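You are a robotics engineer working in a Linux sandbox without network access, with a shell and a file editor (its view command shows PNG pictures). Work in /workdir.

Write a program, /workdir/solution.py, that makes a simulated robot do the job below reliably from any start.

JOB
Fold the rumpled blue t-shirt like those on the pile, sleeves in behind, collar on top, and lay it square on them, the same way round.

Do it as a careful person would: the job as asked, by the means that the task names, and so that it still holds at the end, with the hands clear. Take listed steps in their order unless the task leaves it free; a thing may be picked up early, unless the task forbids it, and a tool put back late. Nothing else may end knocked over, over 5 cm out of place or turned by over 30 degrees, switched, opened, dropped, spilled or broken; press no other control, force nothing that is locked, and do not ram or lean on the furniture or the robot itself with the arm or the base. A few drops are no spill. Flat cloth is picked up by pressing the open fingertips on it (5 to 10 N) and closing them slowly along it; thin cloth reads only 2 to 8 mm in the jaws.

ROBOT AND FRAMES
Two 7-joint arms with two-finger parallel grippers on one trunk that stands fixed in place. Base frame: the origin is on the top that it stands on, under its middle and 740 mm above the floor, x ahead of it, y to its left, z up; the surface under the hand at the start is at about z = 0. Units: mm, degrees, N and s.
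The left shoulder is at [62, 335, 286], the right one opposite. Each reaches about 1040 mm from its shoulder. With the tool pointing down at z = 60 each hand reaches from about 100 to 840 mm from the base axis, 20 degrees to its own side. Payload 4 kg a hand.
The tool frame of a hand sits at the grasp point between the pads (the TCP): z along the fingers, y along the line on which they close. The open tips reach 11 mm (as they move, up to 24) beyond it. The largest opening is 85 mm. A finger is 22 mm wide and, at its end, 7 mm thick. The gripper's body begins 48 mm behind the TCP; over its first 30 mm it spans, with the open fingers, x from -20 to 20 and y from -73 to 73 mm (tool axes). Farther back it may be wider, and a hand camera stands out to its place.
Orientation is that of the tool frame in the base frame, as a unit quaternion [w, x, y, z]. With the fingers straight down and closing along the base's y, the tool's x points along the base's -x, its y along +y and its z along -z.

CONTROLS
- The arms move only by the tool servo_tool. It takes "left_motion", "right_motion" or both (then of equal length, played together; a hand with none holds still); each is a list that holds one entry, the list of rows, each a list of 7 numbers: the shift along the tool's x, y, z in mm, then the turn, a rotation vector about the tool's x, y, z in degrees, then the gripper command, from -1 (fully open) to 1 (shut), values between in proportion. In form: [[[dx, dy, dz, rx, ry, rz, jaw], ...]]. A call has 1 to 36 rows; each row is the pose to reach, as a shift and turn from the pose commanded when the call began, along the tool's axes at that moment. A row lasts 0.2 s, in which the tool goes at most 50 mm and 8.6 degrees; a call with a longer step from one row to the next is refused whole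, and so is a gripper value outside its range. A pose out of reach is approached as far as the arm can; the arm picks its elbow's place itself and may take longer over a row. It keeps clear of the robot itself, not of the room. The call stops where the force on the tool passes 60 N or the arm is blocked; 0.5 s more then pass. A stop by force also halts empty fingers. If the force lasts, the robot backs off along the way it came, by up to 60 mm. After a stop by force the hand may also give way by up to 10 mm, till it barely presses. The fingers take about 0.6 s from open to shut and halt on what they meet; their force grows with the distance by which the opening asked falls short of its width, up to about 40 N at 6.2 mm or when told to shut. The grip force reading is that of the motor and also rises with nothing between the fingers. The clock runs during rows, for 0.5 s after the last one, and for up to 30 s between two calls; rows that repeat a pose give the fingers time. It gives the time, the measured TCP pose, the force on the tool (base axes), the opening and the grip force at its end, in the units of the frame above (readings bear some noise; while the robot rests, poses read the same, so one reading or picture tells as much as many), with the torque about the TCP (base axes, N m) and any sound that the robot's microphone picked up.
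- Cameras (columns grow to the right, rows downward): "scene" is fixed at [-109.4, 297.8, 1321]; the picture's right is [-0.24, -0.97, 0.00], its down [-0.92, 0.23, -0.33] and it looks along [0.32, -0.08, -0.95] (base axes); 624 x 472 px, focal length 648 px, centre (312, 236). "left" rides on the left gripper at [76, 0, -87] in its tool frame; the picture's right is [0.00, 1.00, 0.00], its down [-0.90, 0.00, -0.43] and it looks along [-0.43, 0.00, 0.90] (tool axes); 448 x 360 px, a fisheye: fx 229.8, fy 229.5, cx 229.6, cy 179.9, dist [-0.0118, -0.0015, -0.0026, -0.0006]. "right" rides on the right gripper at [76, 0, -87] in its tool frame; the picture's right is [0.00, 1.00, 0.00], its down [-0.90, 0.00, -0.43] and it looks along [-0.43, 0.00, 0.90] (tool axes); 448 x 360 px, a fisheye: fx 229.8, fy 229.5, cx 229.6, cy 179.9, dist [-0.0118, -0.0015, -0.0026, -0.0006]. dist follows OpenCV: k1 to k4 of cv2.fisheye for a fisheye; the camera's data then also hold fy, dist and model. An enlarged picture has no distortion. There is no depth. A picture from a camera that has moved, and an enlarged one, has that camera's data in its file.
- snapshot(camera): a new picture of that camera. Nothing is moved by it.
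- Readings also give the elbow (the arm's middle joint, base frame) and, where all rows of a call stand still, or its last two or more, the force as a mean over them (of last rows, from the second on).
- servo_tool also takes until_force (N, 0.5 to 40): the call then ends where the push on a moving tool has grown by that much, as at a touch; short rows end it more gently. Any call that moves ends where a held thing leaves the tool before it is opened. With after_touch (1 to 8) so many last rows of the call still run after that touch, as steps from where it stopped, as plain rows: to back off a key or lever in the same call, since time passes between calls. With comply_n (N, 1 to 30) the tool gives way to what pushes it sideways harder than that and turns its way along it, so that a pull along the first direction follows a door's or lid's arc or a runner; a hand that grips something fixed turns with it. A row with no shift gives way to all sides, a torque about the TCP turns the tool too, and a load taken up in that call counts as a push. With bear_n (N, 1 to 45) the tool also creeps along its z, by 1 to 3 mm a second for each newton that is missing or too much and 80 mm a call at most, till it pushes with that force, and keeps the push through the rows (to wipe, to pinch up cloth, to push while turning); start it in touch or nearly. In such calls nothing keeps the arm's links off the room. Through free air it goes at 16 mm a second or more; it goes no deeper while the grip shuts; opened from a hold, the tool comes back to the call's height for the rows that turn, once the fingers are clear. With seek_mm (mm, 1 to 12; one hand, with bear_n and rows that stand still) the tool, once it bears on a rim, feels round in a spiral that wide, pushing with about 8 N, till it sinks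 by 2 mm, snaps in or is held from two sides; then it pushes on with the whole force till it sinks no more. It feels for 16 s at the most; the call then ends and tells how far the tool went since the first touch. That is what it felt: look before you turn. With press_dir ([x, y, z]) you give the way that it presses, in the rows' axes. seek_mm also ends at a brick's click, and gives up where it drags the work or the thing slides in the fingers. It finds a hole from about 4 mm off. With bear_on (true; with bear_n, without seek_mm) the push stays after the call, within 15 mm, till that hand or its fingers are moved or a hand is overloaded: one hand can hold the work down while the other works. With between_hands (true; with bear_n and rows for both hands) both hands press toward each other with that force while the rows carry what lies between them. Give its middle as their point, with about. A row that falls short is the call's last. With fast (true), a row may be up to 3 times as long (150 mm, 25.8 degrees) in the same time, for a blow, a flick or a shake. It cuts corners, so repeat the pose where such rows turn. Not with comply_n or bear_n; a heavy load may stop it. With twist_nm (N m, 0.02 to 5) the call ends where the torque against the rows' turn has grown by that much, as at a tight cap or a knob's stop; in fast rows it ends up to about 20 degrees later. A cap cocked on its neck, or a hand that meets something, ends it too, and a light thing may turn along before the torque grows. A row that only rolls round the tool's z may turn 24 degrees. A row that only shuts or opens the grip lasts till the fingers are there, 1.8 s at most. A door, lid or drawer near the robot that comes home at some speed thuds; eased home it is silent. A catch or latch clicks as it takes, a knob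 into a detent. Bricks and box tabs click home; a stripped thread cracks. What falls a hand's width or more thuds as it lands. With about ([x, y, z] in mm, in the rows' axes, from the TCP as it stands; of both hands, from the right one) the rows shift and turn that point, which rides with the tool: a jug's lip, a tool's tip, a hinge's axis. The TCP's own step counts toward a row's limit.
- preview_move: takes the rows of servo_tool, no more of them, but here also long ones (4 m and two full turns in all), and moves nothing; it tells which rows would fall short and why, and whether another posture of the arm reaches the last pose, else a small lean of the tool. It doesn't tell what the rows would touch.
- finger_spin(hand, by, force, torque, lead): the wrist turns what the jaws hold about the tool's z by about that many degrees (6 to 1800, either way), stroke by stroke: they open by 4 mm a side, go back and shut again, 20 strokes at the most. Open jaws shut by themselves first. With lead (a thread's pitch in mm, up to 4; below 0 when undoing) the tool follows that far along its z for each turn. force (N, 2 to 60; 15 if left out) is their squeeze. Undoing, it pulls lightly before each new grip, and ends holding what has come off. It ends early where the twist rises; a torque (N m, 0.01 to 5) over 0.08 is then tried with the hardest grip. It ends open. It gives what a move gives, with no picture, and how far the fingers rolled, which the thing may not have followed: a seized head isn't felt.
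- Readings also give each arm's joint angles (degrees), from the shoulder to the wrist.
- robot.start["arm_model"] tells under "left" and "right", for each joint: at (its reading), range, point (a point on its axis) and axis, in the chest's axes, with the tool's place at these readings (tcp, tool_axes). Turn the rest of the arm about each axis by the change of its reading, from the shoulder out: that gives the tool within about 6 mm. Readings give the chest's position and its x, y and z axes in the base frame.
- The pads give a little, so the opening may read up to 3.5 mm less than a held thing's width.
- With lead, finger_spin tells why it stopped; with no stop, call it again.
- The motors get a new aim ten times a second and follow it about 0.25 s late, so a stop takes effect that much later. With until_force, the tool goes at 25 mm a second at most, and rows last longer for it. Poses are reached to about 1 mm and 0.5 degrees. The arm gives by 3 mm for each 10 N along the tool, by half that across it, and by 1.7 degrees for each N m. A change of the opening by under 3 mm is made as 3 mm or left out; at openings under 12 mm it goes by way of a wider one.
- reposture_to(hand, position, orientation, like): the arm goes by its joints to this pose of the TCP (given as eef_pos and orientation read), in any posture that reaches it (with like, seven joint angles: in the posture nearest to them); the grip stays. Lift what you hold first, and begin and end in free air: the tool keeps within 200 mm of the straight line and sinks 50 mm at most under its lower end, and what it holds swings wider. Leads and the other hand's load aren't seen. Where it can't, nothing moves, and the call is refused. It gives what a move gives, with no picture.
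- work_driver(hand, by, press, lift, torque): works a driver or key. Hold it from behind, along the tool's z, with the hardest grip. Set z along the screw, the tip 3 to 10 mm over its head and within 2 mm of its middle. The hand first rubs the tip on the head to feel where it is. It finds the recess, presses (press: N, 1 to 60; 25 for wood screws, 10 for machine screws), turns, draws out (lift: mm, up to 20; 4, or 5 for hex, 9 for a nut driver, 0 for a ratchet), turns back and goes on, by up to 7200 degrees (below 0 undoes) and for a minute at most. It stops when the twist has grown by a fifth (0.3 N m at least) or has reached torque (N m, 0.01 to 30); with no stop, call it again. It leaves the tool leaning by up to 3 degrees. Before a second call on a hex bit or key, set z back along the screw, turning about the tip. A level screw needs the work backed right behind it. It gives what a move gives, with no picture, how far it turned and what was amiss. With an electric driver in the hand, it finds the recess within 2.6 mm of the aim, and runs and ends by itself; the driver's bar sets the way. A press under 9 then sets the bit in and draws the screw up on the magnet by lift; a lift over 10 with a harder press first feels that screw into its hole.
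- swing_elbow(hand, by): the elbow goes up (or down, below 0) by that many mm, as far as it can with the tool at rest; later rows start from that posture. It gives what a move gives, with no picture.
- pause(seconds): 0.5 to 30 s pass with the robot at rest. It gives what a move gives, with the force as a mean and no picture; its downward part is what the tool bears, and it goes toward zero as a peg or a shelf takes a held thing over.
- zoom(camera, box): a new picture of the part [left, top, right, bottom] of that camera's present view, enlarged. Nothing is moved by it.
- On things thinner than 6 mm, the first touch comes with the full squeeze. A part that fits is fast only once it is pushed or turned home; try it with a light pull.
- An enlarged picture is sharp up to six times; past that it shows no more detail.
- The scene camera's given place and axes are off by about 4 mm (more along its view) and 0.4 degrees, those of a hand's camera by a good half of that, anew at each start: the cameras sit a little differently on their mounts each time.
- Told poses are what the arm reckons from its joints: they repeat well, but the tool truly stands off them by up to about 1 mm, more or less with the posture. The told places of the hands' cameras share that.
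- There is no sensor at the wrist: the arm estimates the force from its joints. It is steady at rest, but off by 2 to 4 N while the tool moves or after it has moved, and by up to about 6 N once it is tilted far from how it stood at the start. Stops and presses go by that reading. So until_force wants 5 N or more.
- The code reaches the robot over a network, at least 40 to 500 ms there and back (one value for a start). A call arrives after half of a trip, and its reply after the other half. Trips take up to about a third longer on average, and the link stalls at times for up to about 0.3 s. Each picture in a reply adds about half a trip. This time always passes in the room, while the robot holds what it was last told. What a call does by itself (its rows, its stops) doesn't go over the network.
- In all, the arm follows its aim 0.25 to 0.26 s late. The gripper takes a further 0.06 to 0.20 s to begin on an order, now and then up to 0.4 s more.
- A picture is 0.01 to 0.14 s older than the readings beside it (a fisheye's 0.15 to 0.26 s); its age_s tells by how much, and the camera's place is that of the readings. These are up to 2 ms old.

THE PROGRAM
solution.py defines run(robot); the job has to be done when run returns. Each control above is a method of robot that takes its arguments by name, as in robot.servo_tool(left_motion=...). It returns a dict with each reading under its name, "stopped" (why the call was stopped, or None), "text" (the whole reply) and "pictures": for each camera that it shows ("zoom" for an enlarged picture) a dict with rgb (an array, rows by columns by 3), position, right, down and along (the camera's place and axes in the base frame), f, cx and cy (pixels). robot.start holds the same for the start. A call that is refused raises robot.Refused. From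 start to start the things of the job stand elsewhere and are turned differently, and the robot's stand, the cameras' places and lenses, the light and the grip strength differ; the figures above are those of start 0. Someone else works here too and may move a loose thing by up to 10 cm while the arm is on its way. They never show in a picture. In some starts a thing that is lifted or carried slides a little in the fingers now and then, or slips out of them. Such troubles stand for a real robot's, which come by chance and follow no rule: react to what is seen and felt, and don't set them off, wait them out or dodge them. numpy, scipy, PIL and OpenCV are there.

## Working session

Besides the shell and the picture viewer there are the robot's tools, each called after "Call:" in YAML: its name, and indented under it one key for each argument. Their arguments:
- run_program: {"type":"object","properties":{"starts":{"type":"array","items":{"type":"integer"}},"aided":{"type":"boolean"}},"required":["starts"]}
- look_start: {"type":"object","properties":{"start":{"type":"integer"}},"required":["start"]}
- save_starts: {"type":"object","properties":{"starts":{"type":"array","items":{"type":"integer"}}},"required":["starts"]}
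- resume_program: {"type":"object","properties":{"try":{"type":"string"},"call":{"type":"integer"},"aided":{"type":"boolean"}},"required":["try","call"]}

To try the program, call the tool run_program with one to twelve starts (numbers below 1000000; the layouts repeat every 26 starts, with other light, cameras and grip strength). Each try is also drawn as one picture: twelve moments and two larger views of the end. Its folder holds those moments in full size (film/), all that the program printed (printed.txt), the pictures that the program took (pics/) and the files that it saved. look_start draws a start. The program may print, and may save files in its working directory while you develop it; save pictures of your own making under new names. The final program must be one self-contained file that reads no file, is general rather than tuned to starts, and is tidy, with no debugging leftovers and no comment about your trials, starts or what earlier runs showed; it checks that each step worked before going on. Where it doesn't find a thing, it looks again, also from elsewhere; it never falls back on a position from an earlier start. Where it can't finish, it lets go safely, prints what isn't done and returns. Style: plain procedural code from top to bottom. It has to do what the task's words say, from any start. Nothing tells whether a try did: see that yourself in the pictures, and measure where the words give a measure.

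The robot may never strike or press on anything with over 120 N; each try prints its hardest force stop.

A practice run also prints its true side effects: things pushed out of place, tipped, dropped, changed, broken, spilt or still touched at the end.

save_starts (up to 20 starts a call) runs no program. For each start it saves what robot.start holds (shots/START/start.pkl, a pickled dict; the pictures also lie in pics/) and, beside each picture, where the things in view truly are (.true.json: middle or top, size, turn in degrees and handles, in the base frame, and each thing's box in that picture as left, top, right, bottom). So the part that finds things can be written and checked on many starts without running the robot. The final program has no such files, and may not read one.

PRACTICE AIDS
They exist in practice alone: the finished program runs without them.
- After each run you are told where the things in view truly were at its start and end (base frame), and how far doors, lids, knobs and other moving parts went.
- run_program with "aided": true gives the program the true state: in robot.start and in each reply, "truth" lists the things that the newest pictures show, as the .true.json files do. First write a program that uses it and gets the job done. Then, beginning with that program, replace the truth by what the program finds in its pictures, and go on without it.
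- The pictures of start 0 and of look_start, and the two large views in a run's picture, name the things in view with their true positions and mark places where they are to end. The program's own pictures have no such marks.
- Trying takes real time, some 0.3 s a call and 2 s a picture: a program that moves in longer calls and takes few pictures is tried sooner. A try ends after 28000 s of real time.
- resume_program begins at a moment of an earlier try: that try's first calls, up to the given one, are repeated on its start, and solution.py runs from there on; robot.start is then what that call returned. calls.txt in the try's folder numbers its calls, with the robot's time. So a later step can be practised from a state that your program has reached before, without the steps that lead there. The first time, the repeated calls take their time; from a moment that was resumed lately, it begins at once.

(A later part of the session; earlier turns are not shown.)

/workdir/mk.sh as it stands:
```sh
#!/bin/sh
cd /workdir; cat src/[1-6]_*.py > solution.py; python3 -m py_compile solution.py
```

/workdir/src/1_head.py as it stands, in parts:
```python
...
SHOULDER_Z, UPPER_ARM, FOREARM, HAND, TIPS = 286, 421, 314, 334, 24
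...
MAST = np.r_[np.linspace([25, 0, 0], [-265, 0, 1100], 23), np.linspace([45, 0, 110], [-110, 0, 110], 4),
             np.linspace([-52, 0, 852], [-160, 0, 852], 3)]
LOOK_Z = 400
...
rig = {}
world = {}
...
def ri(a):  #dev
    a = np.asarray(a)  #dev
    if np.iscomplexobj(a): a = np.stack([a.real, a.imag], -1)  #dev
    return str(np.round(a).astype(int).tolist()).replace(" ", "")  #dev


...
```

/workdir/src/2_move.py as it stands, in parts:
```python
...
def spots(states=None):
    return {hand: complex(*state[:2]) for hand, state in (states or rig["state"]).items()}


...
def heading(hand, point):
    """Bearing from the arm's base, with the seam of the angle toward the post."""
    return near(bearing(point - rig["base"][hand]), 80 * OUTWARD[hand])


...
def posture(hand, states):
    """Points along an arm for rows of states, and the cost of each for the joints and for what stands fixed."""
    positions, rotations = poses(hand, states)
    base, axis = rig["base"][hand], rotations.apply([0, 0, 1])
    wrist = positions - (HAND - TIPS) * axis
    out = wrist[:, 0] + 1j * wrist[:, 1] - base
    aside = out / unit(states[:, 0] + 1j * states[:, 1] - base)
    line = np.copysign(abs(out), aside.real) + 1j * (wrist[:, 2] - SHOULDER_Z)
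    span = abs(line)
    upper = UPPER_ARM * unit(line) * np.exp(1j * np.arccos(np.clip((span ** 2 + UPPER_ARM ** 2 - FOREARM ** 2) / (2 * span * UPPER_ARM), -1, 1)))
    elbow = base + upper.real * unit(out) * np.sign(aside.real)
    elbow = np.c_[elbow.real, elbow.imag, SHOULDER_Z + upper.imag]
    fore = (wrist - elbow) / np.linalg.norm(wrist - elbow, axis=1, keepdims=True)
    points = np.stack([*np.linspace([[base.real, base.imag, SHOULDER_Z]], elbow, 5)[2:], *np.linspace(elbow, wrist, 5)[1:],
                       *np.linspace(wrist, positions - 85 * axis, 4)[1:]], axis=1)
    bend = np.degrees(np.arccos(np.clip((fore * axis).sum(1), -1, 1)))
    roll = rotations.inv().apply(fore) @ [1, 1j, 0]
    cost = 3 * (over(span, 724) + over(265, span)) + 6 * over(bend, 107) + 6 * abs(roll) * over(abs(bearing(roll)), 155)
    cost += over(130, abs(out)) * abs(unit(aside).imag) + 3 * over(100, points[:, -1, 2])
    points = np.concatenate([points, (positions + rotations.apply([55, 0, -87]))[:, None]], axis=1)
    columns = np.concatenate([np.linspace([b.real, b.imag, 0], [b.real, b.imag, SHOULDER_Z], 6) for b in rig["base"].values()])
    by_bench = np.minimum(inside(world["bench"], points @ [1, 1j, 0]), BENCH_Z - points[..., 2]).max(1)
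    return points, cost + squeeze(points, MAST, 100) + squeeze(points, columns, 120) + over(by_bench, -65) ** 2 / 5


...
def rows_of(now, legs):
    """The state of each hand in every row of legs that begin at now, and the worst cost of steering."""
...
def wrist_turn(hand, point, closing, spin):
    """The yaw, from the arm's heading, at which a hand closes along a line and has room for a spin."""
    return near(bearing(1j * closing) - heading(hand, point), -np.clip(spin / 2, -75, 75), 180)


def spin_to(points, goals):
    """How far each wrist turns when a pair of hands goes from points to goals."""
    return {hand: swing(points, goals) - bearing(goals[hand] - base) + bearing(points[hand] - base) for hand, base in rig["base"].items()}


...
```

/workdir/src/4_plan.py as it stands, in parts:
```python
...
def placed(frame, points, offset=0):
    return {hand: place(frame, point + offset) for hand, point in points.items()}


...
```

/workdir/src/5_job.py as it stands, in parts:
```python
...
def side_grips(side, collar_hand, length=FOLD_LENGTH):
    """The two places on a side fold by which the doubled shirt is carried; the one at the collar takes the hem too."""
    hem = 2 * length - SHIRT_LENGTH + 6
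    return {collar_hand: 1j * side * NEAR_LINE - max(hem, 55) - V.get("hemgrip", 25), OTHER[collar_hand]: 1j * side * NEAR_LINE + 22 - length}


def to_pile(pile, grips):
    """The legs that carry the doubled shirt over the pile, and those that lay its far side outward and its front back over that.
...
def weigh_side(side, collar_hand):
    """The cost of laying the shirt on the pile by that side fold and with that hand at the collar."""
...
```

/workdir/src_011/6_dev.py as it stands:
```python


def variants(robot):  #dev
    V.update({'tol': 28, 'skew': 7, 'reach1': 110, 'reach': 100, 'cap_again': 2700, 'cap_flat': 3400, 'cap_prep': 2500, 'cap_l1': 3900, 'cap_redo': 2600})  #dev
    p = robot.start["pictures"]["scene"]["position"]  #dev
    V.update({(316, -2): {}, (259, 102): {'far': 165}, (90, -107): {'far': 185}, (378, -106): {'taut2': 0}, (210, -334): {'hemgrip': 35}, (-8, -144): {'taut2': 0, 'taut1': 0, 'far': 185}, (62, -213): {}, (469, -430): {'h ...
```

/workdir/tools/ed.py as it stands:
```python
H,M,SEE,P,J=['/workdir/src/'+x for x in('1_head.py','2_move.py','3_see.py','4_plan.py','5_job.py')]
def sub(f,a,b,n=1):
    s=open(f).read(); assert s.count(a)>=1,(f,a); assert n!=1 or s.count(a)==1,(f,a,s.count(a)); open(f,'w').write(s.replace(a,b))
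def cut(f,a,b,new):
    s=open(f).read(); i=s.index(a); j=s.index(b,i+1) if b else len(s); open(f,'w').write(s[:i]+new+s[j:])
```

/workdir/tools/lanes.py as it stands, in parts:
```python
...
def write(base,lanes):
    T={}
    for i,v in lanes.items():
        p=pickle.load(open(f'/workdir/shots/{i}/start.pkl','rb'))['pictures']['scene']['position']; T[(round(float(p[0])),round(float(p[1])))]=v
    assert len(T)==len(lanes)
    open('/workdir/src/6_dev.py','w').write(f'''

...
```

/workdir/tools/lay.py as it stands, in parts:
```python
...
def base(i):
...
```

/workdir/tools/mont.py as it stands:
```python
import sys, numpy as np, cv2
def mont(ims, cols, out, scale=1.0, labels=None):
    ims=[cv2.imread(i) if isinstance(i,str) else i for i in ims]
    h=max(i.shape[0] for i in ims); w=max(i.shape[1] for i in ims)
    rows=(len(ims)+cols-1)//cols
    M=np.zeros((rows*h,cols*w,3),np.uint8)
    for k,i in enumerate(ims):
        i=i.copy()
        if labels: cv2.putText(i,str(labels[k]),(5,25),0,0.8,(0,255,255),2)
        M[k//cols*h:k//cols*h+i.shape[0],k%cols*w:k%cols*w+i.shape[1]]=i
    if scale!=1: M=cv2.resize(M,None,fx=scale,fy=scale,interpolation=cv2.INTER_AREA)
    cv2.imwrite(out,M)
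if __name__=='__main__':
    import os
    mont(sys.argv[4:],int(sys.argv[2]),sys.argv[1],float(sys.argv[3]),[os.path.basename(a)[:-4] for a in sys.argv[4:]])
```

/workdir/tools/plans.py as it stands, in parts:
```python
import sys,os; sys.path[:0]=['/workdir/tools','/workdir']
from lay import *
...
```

```bash
cd /workdir; sed -n 300,600p src/5_job.py; cat src/6_dev.py; cat exp/e13.py; cat tools/lanes.py
```

```text
def side_grips(side, collar_hand, length=FOLD_LENGTH):
    """The two places on a side fold by which the doubled shirt is carried; the one at the collar takes the hem too."""
    hem = 2 * length - SHIRT_LENGTH + 6
    return {collar_hand: 1j * side * NEAR_LINE - max(hem, 55) - V.get("hemgrip", 25), OTHER[collar_hand]: 1j * side * NEAR_LINE + 22 - length}


def to_pile(pile, grips):
    """The legs that carry the doubled shirt over the pile, and those that lay its far side outward and its front back over that.

    A hand that can't reach the far edge waits above while the cloth rolls out to it.
    """
    inward, span = -1j * np.sign(grips["left"].imag), abs(grips["left"] - grips["right"])
    width, sleeve = NEAR_LINE + V.get("far", FAR_LINE), SLEEVE_HALF - V.get("far", FAR_LINE)
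    ways = np.arange(width + 1)
    reach = {hand: ways[abs(place(pile, grips[hand] + ways * inward) - rig["base"][hand]) < 1040].max(initial=0) for hand in HANDS}
    short = max(min(reach.values()), width - sleeve)

    def at(way, z, step=35):
        return pair_leg(spanned({hand: place(pile, grips[hand] + min(way, reach[hand]) * inward) for hand in HANDS}, span), PILE_Z + z, step)

    path = [(way, 2 * width - 27 - way) for way in sorted({width - sleeve, short, width})] + [(short, short - 27)] * int(short < width)
    return ([pair_leg(gate, width + sleeve + 30) for gate in gates(placed(pile, grips, NEAR_LINE * inward))] + [at(width - sleeve, width + sleeve + 25, 40)],
            [at(*point) for point in path + [(NARROW / 2 + 15, 40), (NARROW / 2, 25)]])


def weigh_side(side, collar_hand):
    """The cost of laying the shirt on the pile by that side fold and with that hand at the collar."""
    grips = side_grips(side, collar_hand)
    legs, ends = sum(to_pile(world["pile"], grips), []), placed(world["pile"], grips)
    now = {hand: np.nan_to_num(goal) for hand, goal in legs[0][0].items()}
    for hand, point in spots(now).items():
        now[hand][3] = heading(hand, point) + wrist_turn(hand, point, 1j * (spots(now)["left"] - spots(now)["right"]), spin_to(spots(now), ends)[hand])
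    paths, worst = rows_of(now, legs[1:])
    radii = np.array([abs(ends[hand] - rig["base"][hand]) for hand in HANDS])
    lean = sum(np.hypot(*paths[hand][-1, 5:]) for hand in HANDS)
    return worst + clash(spots(now)) + 0.4 * lean + (over(radii, 900) + 0.08 * over(radii, 600)).sum()


def side_options(frame, margin=0):
    """For each side fold and each hand at the collar: the cost of carrying from frame to the pile."""
    costs = {}
    for option, cost in world["sides"].items():
        start, end = placed(frame, side_grips(*option)), placed(world["pile"], side_grips(*option))
        for hand, spin in spin_to(start, end).items():
            cost = cost + over(abs(wrist_turn(hand, start[hand], 1j * frame[1], spin) + spin), 150)
        costs[option] = cost + pinch_cost(start, 1j * frame[1], margin) + 0.3 * over(abs(swing(start, end)), 90)
    return costs


def waist_grips(frame, edges):
    """Where each hand takes the flat shirt on the line of the fold, and the cost of reaching there."""
    across = edges[:, None] - np.arange(SHIRT_HALF - WIDE_GRIP, 110, 8)
    in_frame = 1j * across * [[1], [-1]]
    on_table = place(frame, in_frame - WAIST_LINE)
    options = []
    for hands in (HANDS, HANDS[::-1]):
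        reach = pinch_cost(dict(zip(hands, (on_table[0][:, None], on_table[1]))), frame[1], 0)
        cost = reach - 0.4 * np.add.outer(*across) + 0.25 * world["doubled"][OUTWARD[hands[0]]]
        best = np.unravel_index(np.argmin(cost), cost.shape)
        options.append((cost[best], dict(zip(hands, on_table[[0, 1], best])), dict(zip(hands, in_frame[[0, 1], best])), reach[best]))
    return min(options, key=lambda option: option[0])[1:]


def plan_doubled(grips):
    """Where to lay the doubled shirt from these grips, so that a side fold can be taken."""
    def cost(frame):
        total = path_cost(frame, grips, [70], [-100, -210, 25 - WAIST_LINE])
        total = total + 2.5 * np.minimum.reduce(list(side_options(frame, 20).values()))
        total = total + sum(crowding(place(frame, p), 35) for p in mesh([-150, -220, -FOLD_LENGTH], [-100, 100]))
        total = total + 0.3 * sum(crowding(place(frame, p), 20) for p in (73j, -73j, *mesh([-90, -230, -FOLD_LENGTH], [-SHIRT_HALF, SHIRT_HALF])))
        total = total + 0.5 * pile_cost(frame, -FOLD_LENGTH, -20, SHIRT_HALF, 20)
        total = total + sum(overhang(place(frame, p), 70) for p in mesh([70, -FOLD_LENGTH], [-SHIRT_HALF, SHIRT_HALF]))
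        return total + swept_cost(frame, -FOLD_LENGTH, 50, SHIRT_HALF, 55) + 0.1 * swept_cost(frame, -290, -100, SLEEVE_HALF, 50)

    return best_frame(cost)


def fold_length(frame, points, grips):
    """Hang the flat shirt by its waist and lay it down doubled, with its hem behind."""
    goal, worst = plan_doubled(grips)
    hang = WAIST_LINE - NARROW / 2
    log("length fold", fr(frame), ri(list(points.values())), ri(list(grips.values())), "to", fr(goal), "cost %.0f" % worst)  #dev
    pinch(points, dict.fromkeys(HANDS, frame[1]), goals=placed(goal, grips, -hang))
    lift(0, hang + 70)
    grips = tauten(grips, 40)
    carry(pair_leg(placed(goal, grips, 65), hang + 90, 55))
    lay(laying(goal, grips, ((70, hang + 35), (-hang / 2, hang / 2 - 15), (15 - hang, 25), (-hang, 20))))
    world["laid"] = goal
    return "doubled", place(goal, mesh([20, -FOLD_LENGTH - 20], [-280, 280]))


def fold_sides(frame, length):
    """Hang the doubled shirt by one side fold and lay it on the pile with both sides behind."""
    locate_pile(pile_box()[0][0])
    costs = side_options(frame)
    side, collar_hand = min(costs, key=costs.get)
    grips = side_grips(side, collar_hand, length)
    pile = place(world["pile"], (length - FOLD_LENGTH) / 2 + V.get("along", 3)), world["pile"][1]
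    log("side fold", fr(frame), side, collar_hand, "cost %.0f" % min(costs.values()), ri(list(placed(frame, grips).values())), "to", fr(pile), ri(list(placed(pile, grips).values())))  #dev
    pinch(placed(frame, grips), dict.fromkeys(HANDS, 1j * frame[1]), goals=placed(pile, grips))
    lift(-200j * side * frame[1], NEAR_LINE + SLEEVE_HALF + 40)
    grips = tauten(grips, 24)
    rig["gates"] = gates(placed(pile, grips, -1j * side * NEAR_LINE))
    there, down = to_pile(pile, grips)
    carry(*there)
    lay(down)
    come_back()
    return "piled", place(pile, mesh([0, -FOLD_LENGTH], [-FOLD_HALF, FOLD_HALF]))


def put_down():
    """Lower whatever is held to a free part of the table and let go. Tells where."""
    free = PLAN[::8, ::8].ravel()
    centre = free[np.argmin(crowding(free, 260) + sum(strain(hand, free, 300, 650) for hand in HANDS))]
    for attempt in range(4):
        try:
            if attempt or max(inside(world["bench"], point) for point in spots().values()) > -BENCH_GAP:
                move(leg({hand: aim(spot(hand) + 40 * unit(centre - spot(hand)), rig["state"][hand][2] + 40) for hand in HANDS}, 20))
            come_back()
            for hand in sorted(HANDS, key=lambda hand: (holds(hand), rig["state"][hand][2])):
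                if holds(hand) and not holds(OTHER[hand]):
                    move(leg({hand: aim(z=max(rig["state"][hand][2], 700))}))
                    move(leg({OTHER[hand]: rest(OTHER[hand])}, 80), leg({hand: aim(centre, 760, heading(hand, centre), lean=0j)}, 60),
                         leg({}, rows=3), leg({hand: aim(z=120)}, 60))
                let_go([hand], NARROW)
            break
        except RuntimeError as trouble:
            print("Stopped while putting the shirt down:", trouble)
    return centre + mesh([-250, 250], [-250, 250])


def start_over(stage, view, frame):
    """Take the shirt up where the shaking has the best chance, and shake it out."""
    cap("again")  #dev
    points = PLAN[view["shirt"]]
    if world.pop("heap", False) and len(points) * CELL ** 2 < HEAP_AREA and abs(points - points.mean()).max() < 230:
        holder = take_heap(view)
        return shake_out(holder, 520, OTHER[holder])
    if frame:
        holder = take_corner(view, place(frame, top_edge(300 * world["sleeve_side"])), world["sleeve_hand"])
    elif stage == "spread":
        holder = take_corner(view, world["sleeve_end"][0], OTHER[world["sleeve_end"][1]])
        return shake_out(holder, 790, world["sleeve_end"][1])
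    else:
        holder = take_corner(view)
    return shake_out(holder, 790, holder)


def next_step(stage, view):
    """Do what the shirt's look calls for. Tells the new stage, and where the shirt then lies."""
    yoke, edges = find_yoke(view)
    chest, laid = find_print(view, view["shirt"]), world.pop("laid", None)
    if laid: log("expected", stage, fr(laid), *[f and (ri(local(laid, f[0])), round(bearing(f[1] / laid[1]))) for f in (yoke, chest)])  #dev
    up = yoke and face_up(view, yoke)
    if chest and yoke and abs(chest[0] - yoke[0]) < 15:
        chest = (chest[0] + yoke[0]) / 2, unit(chest[1] + yoke[1])
    if stage == "doubled" and (chest or up):
        frame = chest or yoke
        length, skew = cross_fold(view, frame) or (FOLD_LENGTH, 0)
        sides = side_edges(view, frame, 300)
        log("lengths %.0f skew %.1f" % (length, skew), ri(sides))  #dev
        if abs(length - FOLD_LENGTH) < V.get("tol", 14) and abs(skew) < V.get("skew", 4) and sides.min() > V.get("side2", 200):
            return fold_sides((frame[0], frame[1] * turn(skew / 2)), length)
    if stage == "flat" and chest:
        sides = side_edges(view, chest, WAIST_LINE)
        points, grips, cost = waist_grips(chest, sides)
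        log("waist", ri(sides), "cost %.0f" % cost)  #dev
        if sides.min() > V.get("side1", 175) and cost < 80:
            cap("l1")  #dev
            return fold_length(chest, points, grips)
    if yoke and stage != "doubled":
        points, grips, cost = shoulder_grips(yoke, edges, up)
        awkward = world["flat"][np.sign(grips["left"].imag)] > min(world["flat"].values()) + 300
        if stage == "spread":
            held = np.sign(local(yoke, world["sleeve_end"][0]).imag) * (1 if up else -1)
            world["sleeve_side"] = -held if awkward else held
        log("shoulders cost %.0f" % cost, "awkward" * int(awkward), world["sleeve_side"])  #dev
        if cost < 90 and not awkward:
            cap("flat")  #dev
            return lay_flat(view, yoke, points, grips)
    return start_over(stage, view, chest or laid)


def take_off_pile():
    """Take the shirt that lies on the pile by a place in easy reach. Tells the hand."""
    points = place(world["pile"], mesh(np.arange(-60, -330, -20), np.arange(-100, 101, 20)))
    costs = {hand: strain(hand, points) + 0.1 * abs(points - place(world["pile"], -70 + 100j * world["sleeve_side"]))
             + 30 * (hand != world["sleeve_hand"]) for hand in HANDS}
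    hand = min(HANDS, key=lambda h: costs[h].min())
    point = points[np.argmin(costs[hand])]
    log("off pile", hand, ri(point))  #dev
    move(leg({OTHER[hand]: rest(OTHER[hand])}, 100))
    pinch({hand: point}, {hand: any_closing(hand, point, world["pile"][1])}, PILE_Z + 12)
    move(leg({hand: aim(z=790)}, 50))
    return hand


def lies_square(points):
    """Whether the folded shirt lies square on the pile, with nothing sticking out."""
    points = ring(points, 40)
    view = view_of(points, PILE_Z + 15)
    photo("scene")  #dev
    chest = find_print(view, inside(pile_box(), PLAN) > -40)
    log("final", chest and (ri(local(world["pile"], chest[0])), round(bearing(chest[1] / world["pile"][1]), 1)))  #dev
    hand = min(HANDS, key=lambda h: abs(spot(h) - complex(*view["eye"][:2])))  #dev
    stand, out = spot(hand), turn(rig["state"][hand][3])  #dev
    for shift in (0, 70j + 40, -70j + 40):  #dev
        if shift: move(leg({hand: aim(stand + shift * out)}), leg({}, rows=2))  #dev
        c, r, _ = pixels(photo(hand), points, PILE_Z + 15)  #dev
        rig["robot"].zoom(camera=hand, box=[max(0, int(c.min())), max(0, int(r.min())), min(447, int(c.max())), min(359, int(r.max()))])  #dev
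        rig["n"] += 1; log(" ", rig["n"], "zoom", hand)  #dev
    return bool(chest) and abs(chest[0] - world["pile"][0]) < 22 and abs(bearing(chest[1] / world["pile"][1])) < 5


def cap(name):  #dev
    if time.time() - rig["t0"] > V.get("cap_" + name, 1e9): raise TimeoutError("CAP")  #dev


def weigh_hands():
    """Which hand had better hold which side in each step, with the pile where it is."""
    world["sleeve_hand"] = min(HANDS, key=lambda hand: plan_spread(350, hand)[0] + 60 * (hand == "right"))
    sides = {(side, hand): weigh_side(side, hand) for side in (1, -1) for hand in HANDS}
    world["sides"] = {option: 12 * (cost - min(sides.values())) for option, cost in sides.items()}
    world["doubled"] = {side: plan_doubled(apart(side * WIDE_GRIP))[1] for side in (1, -1)}
    world["flat"] = {side: plan_flat(apart(side * 205, -80))[1] for side in (1, -1)}
    log("weighed", world["sleeve_hand"], *[{k: int(v) for k, v in d.items()} for d in (sides, world["doubled"], world["flat"])])  #dev


def job():
    stage, points = "rumpled", survey()
    weigh_hands()
    for _ in range(30):
        try:
            if stage == "piled":
                if lies_square(points):
                    return
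                cap("redo")  #dev
                holder = take_off_pile()
                stage, points = shake_out(holder, 790, holder)
            view = see_shirt(points)
            photo("scene")  #dev
            if not view["shirt"].any():
                print("Not done: I can't find the shirt.")
                return
            unwind(20)
            stage, points = next_step(stage, view)
        except RuntimeError as trouble:
            log("TROUBLE", trouble)  #dev
            stage, points = "rumpled", put_down()


def run(robot):
    rig.update(robot=robot, reading=robot.start, state={}, sent={}, base={}, gates=[], dazzled=dict.fromkeys(HANDS, False))
    rig.update(t0=time.time(), n=0); world.clear(); variants(robot)  #dev
    world.update(heap=True, tried=[], sleeve_side=1)
    for hand in HANDS:
        base = np.add(robot.start["arm_model"][hand]["point"][0], robot.start["chest position"])
        rig["base"][hand], rig["state"][hand] = complex(*base[:2]), aim(yaw=0, gap=OPEN)
        resync(hand)
    try:
        job()
    except Exception:  #dev
        log(traceback.format_exc()); print("EXC", traceback.format_exc()[-100:])  #dev


def variants(robot):  #dev
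    V.update({'do': [('L2', 1), ('L2', -1)]})  #dev
    p = robot.start["pictures"]["scene"]["position"]  #dev
    V.update({(-115, -352): {'do': [('L1', -1), ('L2', -1)]}, (75, -61): {'do': [('L1', -1), ('L2', -1)]}}.get((round(float(p[0])), round(float(p[1]))), {})); log(V)  #dev


_pair_leg = pair_leg
FLOOR = [0]


def pair_leg(points, z, step=45):
    return _pair_leg(points, max(z, FLOOR[0]), step)


def check_hold(*hands):
    pass


def tauten(grips, most):
    return grips


def photo(hand, _photo=photo):
    if hand != "scene" or V.get("shots"): return _photo(hand)


def pinch(points, closings, floor=0, goals=None, gap=NARROW, shifts=None):
    above = {}
    for hand, point in points.items():
        yaw = heading(hand, point) + wrist_turn(hand, point, closings[hand], spin_to(points, goals)[hand] if goals else 0)
        lean = np.clip(0.45 * (inside(world["bench"], point) + 135), 0, 24) * (world["bench"][0][1] / turn(yaw)).real * turn(yaw)
        above[hand] = aim(point, 240, yaw, gap, lean)
    move(leg(above, 100), leg({hand: aim(z=130) for hand in points}, 70))


def lift(shift, z):
    move(pair_leg({hand: spot(hand) + shift for hand in HANDS}, z, 60))


def locate_pile(centre, _f=locate_pile):
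    if "pile" not in world: _f(centre)


def tidy():
    try:
        come_back()
        move(leg({h: aim(z=400) for h in HANDS}, 60)); move(leg({h: rest(h) for h in HANDS}, 100))
    except RuntimeError as e:
        log("TIDY STOP", e)
        unwind(0)
    unwind(20)


def job():
    survey()
    weigh_hands()
    sides = dict(world["sides"])
    for name, fn in V["do"]:
        log("=====", name, fn)
        try:
            if name == "L2":
                FLOOR[0] = 130
                d = plan_doubled(apart(fn * WIDE_GRIP))
                FLOOR[0] = 0
                fold_sides(d[0], FOLD_LENGTH)
                world["sides"] = sides
            if name == "L1":
                FLOOR[0] = 130
                flat = plan_flat(apart(fn * 205, -80))[0]
                points, grips, cost = waist_grips(flat, np.array([245, 245]))
                fold_length(flat, points, grips)
        except RuntimeError as e:
            log("STOP", e)
        tidy()
# writes src/6_dev.py from a dict start -> variant
import pickle,sys
def write(base,lanes):
    T={}
    for i,v in lanes.items():
        p=pickle.load(open(f'/workdir/shots/{i}/start.pkl','rb'))['pictures']['scene']['position']; T[(round(float(p[0])),round(float(p[1])))]=v
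    assert len(T)==len(lanes)
    open('/workdir/src/6_dev.py','w').write(f'''

def variants(robot):  #dev
    V.update({base!r})  #dev
    p = robot.start["pictures"]["scene"]["position"]  #dev
    V.update({T!r}.get((round(float(p[0])), round(float(p[1]))), {{}})); log(V)  #dev
''')
```

```bash
cd /workdir; cat > /tmp/p1.py <<'EOF'
import sys; sys.path.insert(0,'/workdir/tools')
from ed import *
import lanes
sub(H,"np.linspace([-52, 0, 852], [-160, 0, 852], 3)]","np.linspace([-52, 0, 852], [-160, 0, 852], 3), [[-85, 0, 785]]]")
lanes.write({'cap_again':3000},{})
EOF
python3 /tmp/p1.py; ./mk.sh; cat tools/plans.py; (OMP_NUM_THREADS=1 timeout 500 python3 tools/plans.py 9 23 0 &  OMP_NUM_THREADS=1 timeout 500 python3 tools/plans.py 5 15 21; wait)
```

```text
import sys,os; sys.path[:0]=['/workdir/tools','/workdir']
from lay import *
import time
os.chdir('/tmp'); open('log.txt','w')
shirt=np.r_[S.top_edge(np.linspace(-204,204,30)),-189+349j,-289+292j,-279+242j,-660+245j,-660-245j,-279-242j,-289-292j,-189-349j]
dbl=np.where(shirt.real<-364,-364+1j*shirt.imag,shirt)
def arrows(im,f,g,a,b,col):
    for h in g: cv2.arrowedLine(im,px(S.place(f,g[h]+a))[0].tolist(),px(S.place(f,g[h]+b))[0].tolist(),(255,0,255) if h=='left' else (0,170,170),1,tipLength=.05)
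ims=[];lab=[]
for i in sys.argv[1:]:
    t=time.time(); im=base(i); S.weigh_hands()
    r={h:S.plan_spread(350,h) for h in S.HANDS}; h=min(r,key=lambda h:r[h][0]); c,f,sd=r[h]
    sh=np.array([379j,-110+344j,-239+280j,-330+166j,-363+24j,-353-168j,-240-186j,-216-140j,-379j])
    poly(im,S.place(f,sh if sd*S.OUTWARD[h]>0 else sh.conj()),(0,0,255)); arrows(im,f,S.apart(350*sd),-S.SPREAD_RUN,0,0)
    ims.append(im); lab.append(f"{i} {h[0]} {r['left'][0]:.0f} {r['right'][0]:.0f}")
    for sg in (1,-1):
        im=base(i); g={'left':-80+210j*sg,'right':-80-210j*sg}; f,c=S.plan_flat(g); poly(im,S.place(f,shirt),(0,0,255)); arrows(im,f,g,-S.FLAT_RUN,0,0); ims.append(im); lab.append(f'{c:.0f}')
    for sg in (1,-1):
        im=base(i); g={'left':222j*sg,'right':-222j*sg}; f,c=S.plan_doubled(g); poly(im,S.place(f,dbl),(0,0,255)); arrows(im,f,g,70,-324,0); o=S.side_options(f); k=min(o,key=o.get)
        for hh,p in S.side_grips(*k).items():
            for ff in (f,S.world['pile']): cv2.circle(im,px(S.place(ff,p))[0].tolist(),4,(255,0,255) if hh=='left' else (0,170,170),-1)
        ims.append(im); lab.append(f'{c:.0f} {o[k]:.0f}')
    print(i,round(time.time()-t,1))
mont(ims,5,'/workdir/view/a.png',0.95,lab)
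5 3.8
15 3.2
21 4.3
9 4.5
23 4.3
0 4.5
```

```bash
cd /workdir; grep -n "side fold\|STOP\|=====\|steered" runs/015_start23/log.txt; grep -n -B8 "STOP" runs/015_start23/log.txt | cut -c1-260 | tail -20
```

```text
18:===== L1 -1
29:===== L2 -1
30:side fold [154,250]@172.5 1 left cost 29 [[233,89],[474,58]] to [281,-607]@-8.0 [[204,-446],[-37,-412]]
33:   steered 8 ['[-17,-5]', '[-3,4]']
39:STOP the left arm fell short
31-  23 t 77.0 real 96  l[234,90,153] f[0,1,1] o50.0 J[23,16,-37,126,14,43,-62] r[468,57,151] f[-1,0,-1] o50.0 J[43,38,-14,87,31,52,-80]
32-  24 t 80.3 real 99  l[250,290,560] f[0,0,0] o50.0 J[1,-25,-2,80,-4,103,2] r[493,243,553] f[2,0,0] o50.0 J[49,36,-13,23,10,80,-63]
33-   steered 8 ['[-17,-5]', '[-3,4]']
34-  25 t 89.6 real 109  l[184,-565,566] f[-2,-2,0] o50.0 J[64,52,-48,32,22,28,108] r[-52,-545,586] f[1,1,0] o50.0 J[-48,-21,24,71,28,114,-102]
35-  26 t 90.8 real 111  l[184,-565,567] f[-2,-2,0] o50.0 J[64,52,-48,32,22,28,108] r[-52,-545,586] f[1,1,0] o50.0 J[-48,-21,24,70,28,114,-102]
36-  27 t 98.1 real 119  l[167,-662,264] f[-1,-2,0] o50.0 J[77,74,-36,26,61,17,76] r[-68,-631,265] f[1,-1,0] o50.0 J[-53,8,68,111,-8,66,-64]
37-   OFF left [-32,-199,177] 50.5 ['left hand out of reach, approached as far as the arm can: row 16 (row 16: the arm would meet the other arm; short by 23.0 mm and 6.0 degrees)']
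38-   OFF right [-23,-189,178] 19.0 ['left hand out of reach, approached as far as the arm can: row 16 (row 16: the arm would meet the other arm; short by 23.0 mm and 6.0 degrees)']
39:STOP the left arm fell short
```

```bash
cd /workdir; cat > /tmp/p1.py <<'EOF'
import sys; sys.path.insert(0,'/workdir/tools')
from ed import *
sub(M,"""    columns = np.concatenate([np.linspace([b.real, b.imag, 0], [b.real, b.imag, SHOULDER_Z], 6) for b in rig["base"].values()])
""","""    columns = np.concatenate([np.linspace([foot.real, foot.imag, 0], [foot.real, foot.imag, SHOULDER_Z + 110 * (arm != hand)], 7)
                              for arm, foot in rig["base"].items()])
""")
EOF
python3 /tmp/p1.py; ./mk.sh; cat tools/lay.py; cat > /tmp/d.py <<'EOF'
import sys,os; sys.path[:0]=['/workdir/tools','/workdir']
from lay import *
os.chdir('/tmp')
for i in sys.argv[1:]:
    base(i)
    print(i, {k:round(S.weigh_side(*k)) for k in [(1,'left'),(1,'right'),(-1,'left'),(-1,'right')]})
    grips=S.side_grips(1,'left')
    legs, ends = sum(S.to_pile(S.world["pile"], grips), []), S.placed(S.world["pile"], grips)
    now = {hand: np.nan_to_num(goal) for hand, goal in legs[0][0].items()}
    for hand, point in S.spots(now).items():
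        now[hand][3] = S.heading(hand, point) + S.wrist_turn(hand, point, 1j * (S.spots(now)["left"] - S.spots(now)["right"]), S.spin_to(S.spots(now), ends)[hand])
    paths, worst = S.rows_of(now, legs[1:])
    pts,c=S.posture('left',paths['left']); pr,cr=S.posture('right',paths['right'])
    for k in range(0,len(c),3): print(S.ri(paths['left'][k]),S.ri(pts[k,6]),round(c[k]),'|',S.ri(paths['right'][k]),round(cr[k]), round(np.linalg.norm(pts[k][:,None]-pr[k],axis=-1).min()))
EOF
OMP_NUM_THREADS=1 python3 /tmp/d.py 23 5 15 9
```

```text
import sys,os; sys.path[:0]=['/workdir/tools','/workdir']
import numpy as np,cv2,solution as S
from mock import LAY,bench
from mont import mont
def px(z): z=np.atleast_1d(z); return np.int32(np.c_[(650-z.imag)/4,(850-z.real)/4])
def poly(im,z,col,closed=True): cv2.polylines(im,[px(np.array(z))],closed,col,1,cv2.LINE_AA)
def base(i):
    L=LAY[str(i)]; d=S.turn(L['pile'][1]+90); S.world.update(pile=(complex(*L['pile'][0])+186*d,d),table=((complex(*L['c']),S.turn(L['a'])),600,350))
    S.rig.update(base={'left':60+330j,'right':60-330j},state={'left':S.aim(300+100j,300,0,0,0j),'right':S.aim(300-200j,300,0,0,0j)})
    im=np.full((360,400,3),255,np.uint8); b=S.world['bench']=bench(int(i)); poly(im,S.place(b[0],np.array([400+415j,400-415j,-400-415j,-400+415j])),(0,120,255))
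    for b in (60+330j,60-330j):
        for r in (260,730): poly(im,b+r*S.turn(np.arange(0,360,5)),(215,215,215))
    poly(im,S.place(S.world['table'][0],np.array([600+350j,600-350j,-600-350j,-600+350j])),(0,0,0))
    poly(im,S.place(S.world['pile'],np.r_[S.top_edge(np.linspace(-143,143,20)),-372+143j,-372-143j]),(150,0,0))
    for b in(0,-80,60+330j,60-330j): cv2.circle(im,px(b)[0].tolist(),12,(0,0,0),1)
    return im
if __name__=='__main__':
    mont([base(i) for i in sys.argv[1:]],4,'/workdir/view/a.png',1,sys.argv[1:])
23 {(1, 'left'): 18, (1, 'right'): 463, (-1, 'left'): 307, (-1, 'right'): 516}
[501,-317,531,41,0,0,0] [362,-114,756] 0 | [317,-475,531,-139,0,0,0] 0 269
[420,-391,540,27,0,0,0] [303,-157,748] 0 | [203,-502,540,-153,0,0,0] 0 259
[333,-468,549,14,0,0,0] [242,-202,728] 0 | [97,-526,549,-166,0,0,0] 0 189
[254,-535,556,2,0,-10,-2] [235,-232,695] 0 | [11,-544,556,-178,0,0,2] 1 126
[187,-589,562,-7,0,-19,-7] [224,-262,621] 0 | [-54,-559,562,-187,0,0,2] 0 127
[184,-613,486,-7,0,-15,-4] [209,-294,583] 0 | [-57,-583,486,-187,0,0,0] 0 132
[175,-684,414,-7,0,-10,-2] [177,-353,457] 0 | [-66,-655,414,-187,0,0,0] 0 130
[171,-704,355,2,0,-14,1] [190,-373,394] 0 | [-72,-712,355,-178,0,0,0] 0 175
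[172,-704,294,-2,0,-12,-1] [186,-375,353] 0 | [-71,-695,294,-182,0,0,0] 0 193
[177,-668,241,-7,0,-10,-1] [188,-368,387] 0 | [-64,-639,241,-187,0,0,0] 0 169
[185,-602,182,-7,0,-6,-1] [183,-363,415] 0 | [-56,-572,182,-187,0,0,0] 0 145
[194,-529,118,-7,0,-3,-1] [183,-359,405] 0 | [-47,-500,118,-187,0,0,0] 0 154
[201,-478,71,-7,0,-2,1] [192,-368,387] 0 | [-41,-448,71,-187,0,0,0] 0 202
5 {(1, 'left'): 18, (1, 'right'): 182, (-1, 'left'): 431, (-1, 'right'): 572}
[502,-323,531,41,0,0,0] [362,-116,753] 0 | [318,-481,531,-139,0,0,0] 0 269
[426,-413,541,28,0,0,0] [306,-169,735] 0 | [211,-526,541,-152,0,0,0] 0 260
[348,-502,550,15,0,0,0] [250,-219,699] 0 | [113,-566,550,-165,0,0,0] 0 202
[267,-588,559,3,0,-2,0] [203,-272,645] 0 | [25,-603,559,-177,0,0,0] 0 133
[243,-614,510,0,0,-5,0] [203,-296,605] 0 | [0,-614,510,-180,0,0,0] 0 134
[243,-681,443,0,0,-1,0] [187,-352,456] 0 | [0,-681,443,-180,0,0,0] 0 137
[241,-694,383,11,0,-1,0] [186,-365,393] 0 | [2,-740,383,-169,0,0,0] 0 165
[238,-695,309,17,0,-1,0] [185,-370,360] 0 | [5,-764,309,-163,0,0,0] 0 185
[243,-693,235,0,0,-1,0] [190,-372,312] 0 | [0,-693,235,-180,0,0,0] 0 216
[243,-638,188,0,0,-1,0] [196,-364,374] 0 | [0,-638,188,-180,0,0,0] 0 180
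[243,-560,122,0,0,-1,0] [207,-359,386] 0 | [0,-560,122,-180,0,0,0] 0 181
[243,-502,72,0,0,-1,0] [217,-360,373] 0 | [0,-502,72,-180,0,0,0] 0 213
15 {(1, 'left'): 18, (1, 'right'): 59, (-1, 'left'): 453, (-1, 'right'): 432}
[508,-325,532,40,0,0,0] [366,-117,751] 0 | [323,-483,532,40,0,0,0] 0 217
[453,-419,542,27,0,0,0] [322,-169,722] 0 | [237,-530,542,27,0,0,0] 0 211
[395,-510,552,15,0,0,0] [281,-224,680] 0 | [160,-573,552,15,0,0,0] 0 202
[336,-598,562,3,0,0,0] [241,-281,608] 0 | [93,-611,562,3,0,0,0] 0 176
[337,-620,489,3,0,0,0] [245,-305,555] 0 | [94,-632,489,3,0,0,0] 0 190
[339,-671,437,3,0,0,0] [250,-351,411] 0 | [97,-684,437,3,0,0,0] 0 200
[336,-673,376,17,0,0,0] [248,-352,390] 0 | [103,-743,376,17,0,0,0] 0 210
[333,-675,312,22,0,0,0] [247,-356,361] 0 | [107,-764,312,22,0,0,0] 0 222
[339,-672,250,8,0,0,0] [252,-358,322] 0 | [98,-704,250,8,0,0,0] 0 221
[338,-641,203,3,0,0,0] [256,-353,352] 0 | [95,-653,203,3,0,0,0] 0 201
[334,-569,142,3,0,0,0] [266,-347,382] 0 | [91,-581,142,3,0,0,0] 0 188
[330,-495,79,3,0,0,0] [281,-343,373] 0 | [88,-507,79,3,0,0,0] 0 187
9 {(1, 'left'): 10, (1, 'right'): 220, (-1, 'left'): 33, (-1, 'right'): 212}
[266,-81,528,17,0,0,0] [226,-1,850] 0 | [34,-153,528,197,0,0,0] 0 254
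[149,-118,528,9,0,0,0] [132,-31,850] 0 | [-91,-155,528,189,0,0,0] 0 232
[30,-156,528,0,0,-1,0] [40,-61,848] 0 | [-213,-158,528,180,0,0,0] 0 197
[-72,-197,534,-11,0,-11,3] [19,-98,840] 0 | [-311,-150,534,169,0,0,0] 0 142
[-118,-225,544,-22,0,-16,-5] [10,-68,810] 0 | [-344,-135,544,158,0,-3,2] 0 129
[-184,-260,558,-36,0,-23,-6] [-4,-73,768] 0 | [-381,-117,558,144,0,-6,4] 0 130
[-203,-269,510,-40,0,-23,-8] [-24,-90,728] 0 | [-389,-113,510,140,0,-8,3] 0 129
[-250,-325,437,-40,0,-16,-8] [-98,-142,671] 0 | [-436,-169,437,140,0,-5,8] 0 129
[-286,-367,382,-40,0,-32,-16] [-69,-160,529] 0 | [-472,-211,382,140,0,-7,5] 0 129
[-305,-390,316,-40,0,-33,-13] [-80,-201,474] 0 | [-491,-234,316,140,0,-10,7] 0 129
[-265,-343,260,-40,0,-26,-10] [-86,-209,508] 0 | [-451,-187,260,140,0,-14,9] 0 130
[-217,-285,192,-40,0,-26,-17] [-70,-189,476] 0 | [-403,-129,192,140,0,-9,9] 0 125
[-169,-228,124,-40,0,-23,-15] [-39,-145,421] 0 | [-355,-72,124,140,0,0,1] 0 132
[-132,-184,72,-40,0,-18,-9] [-30,-135,386] 0 | [-318,-28,72,140,0,0,0] 0 134
```

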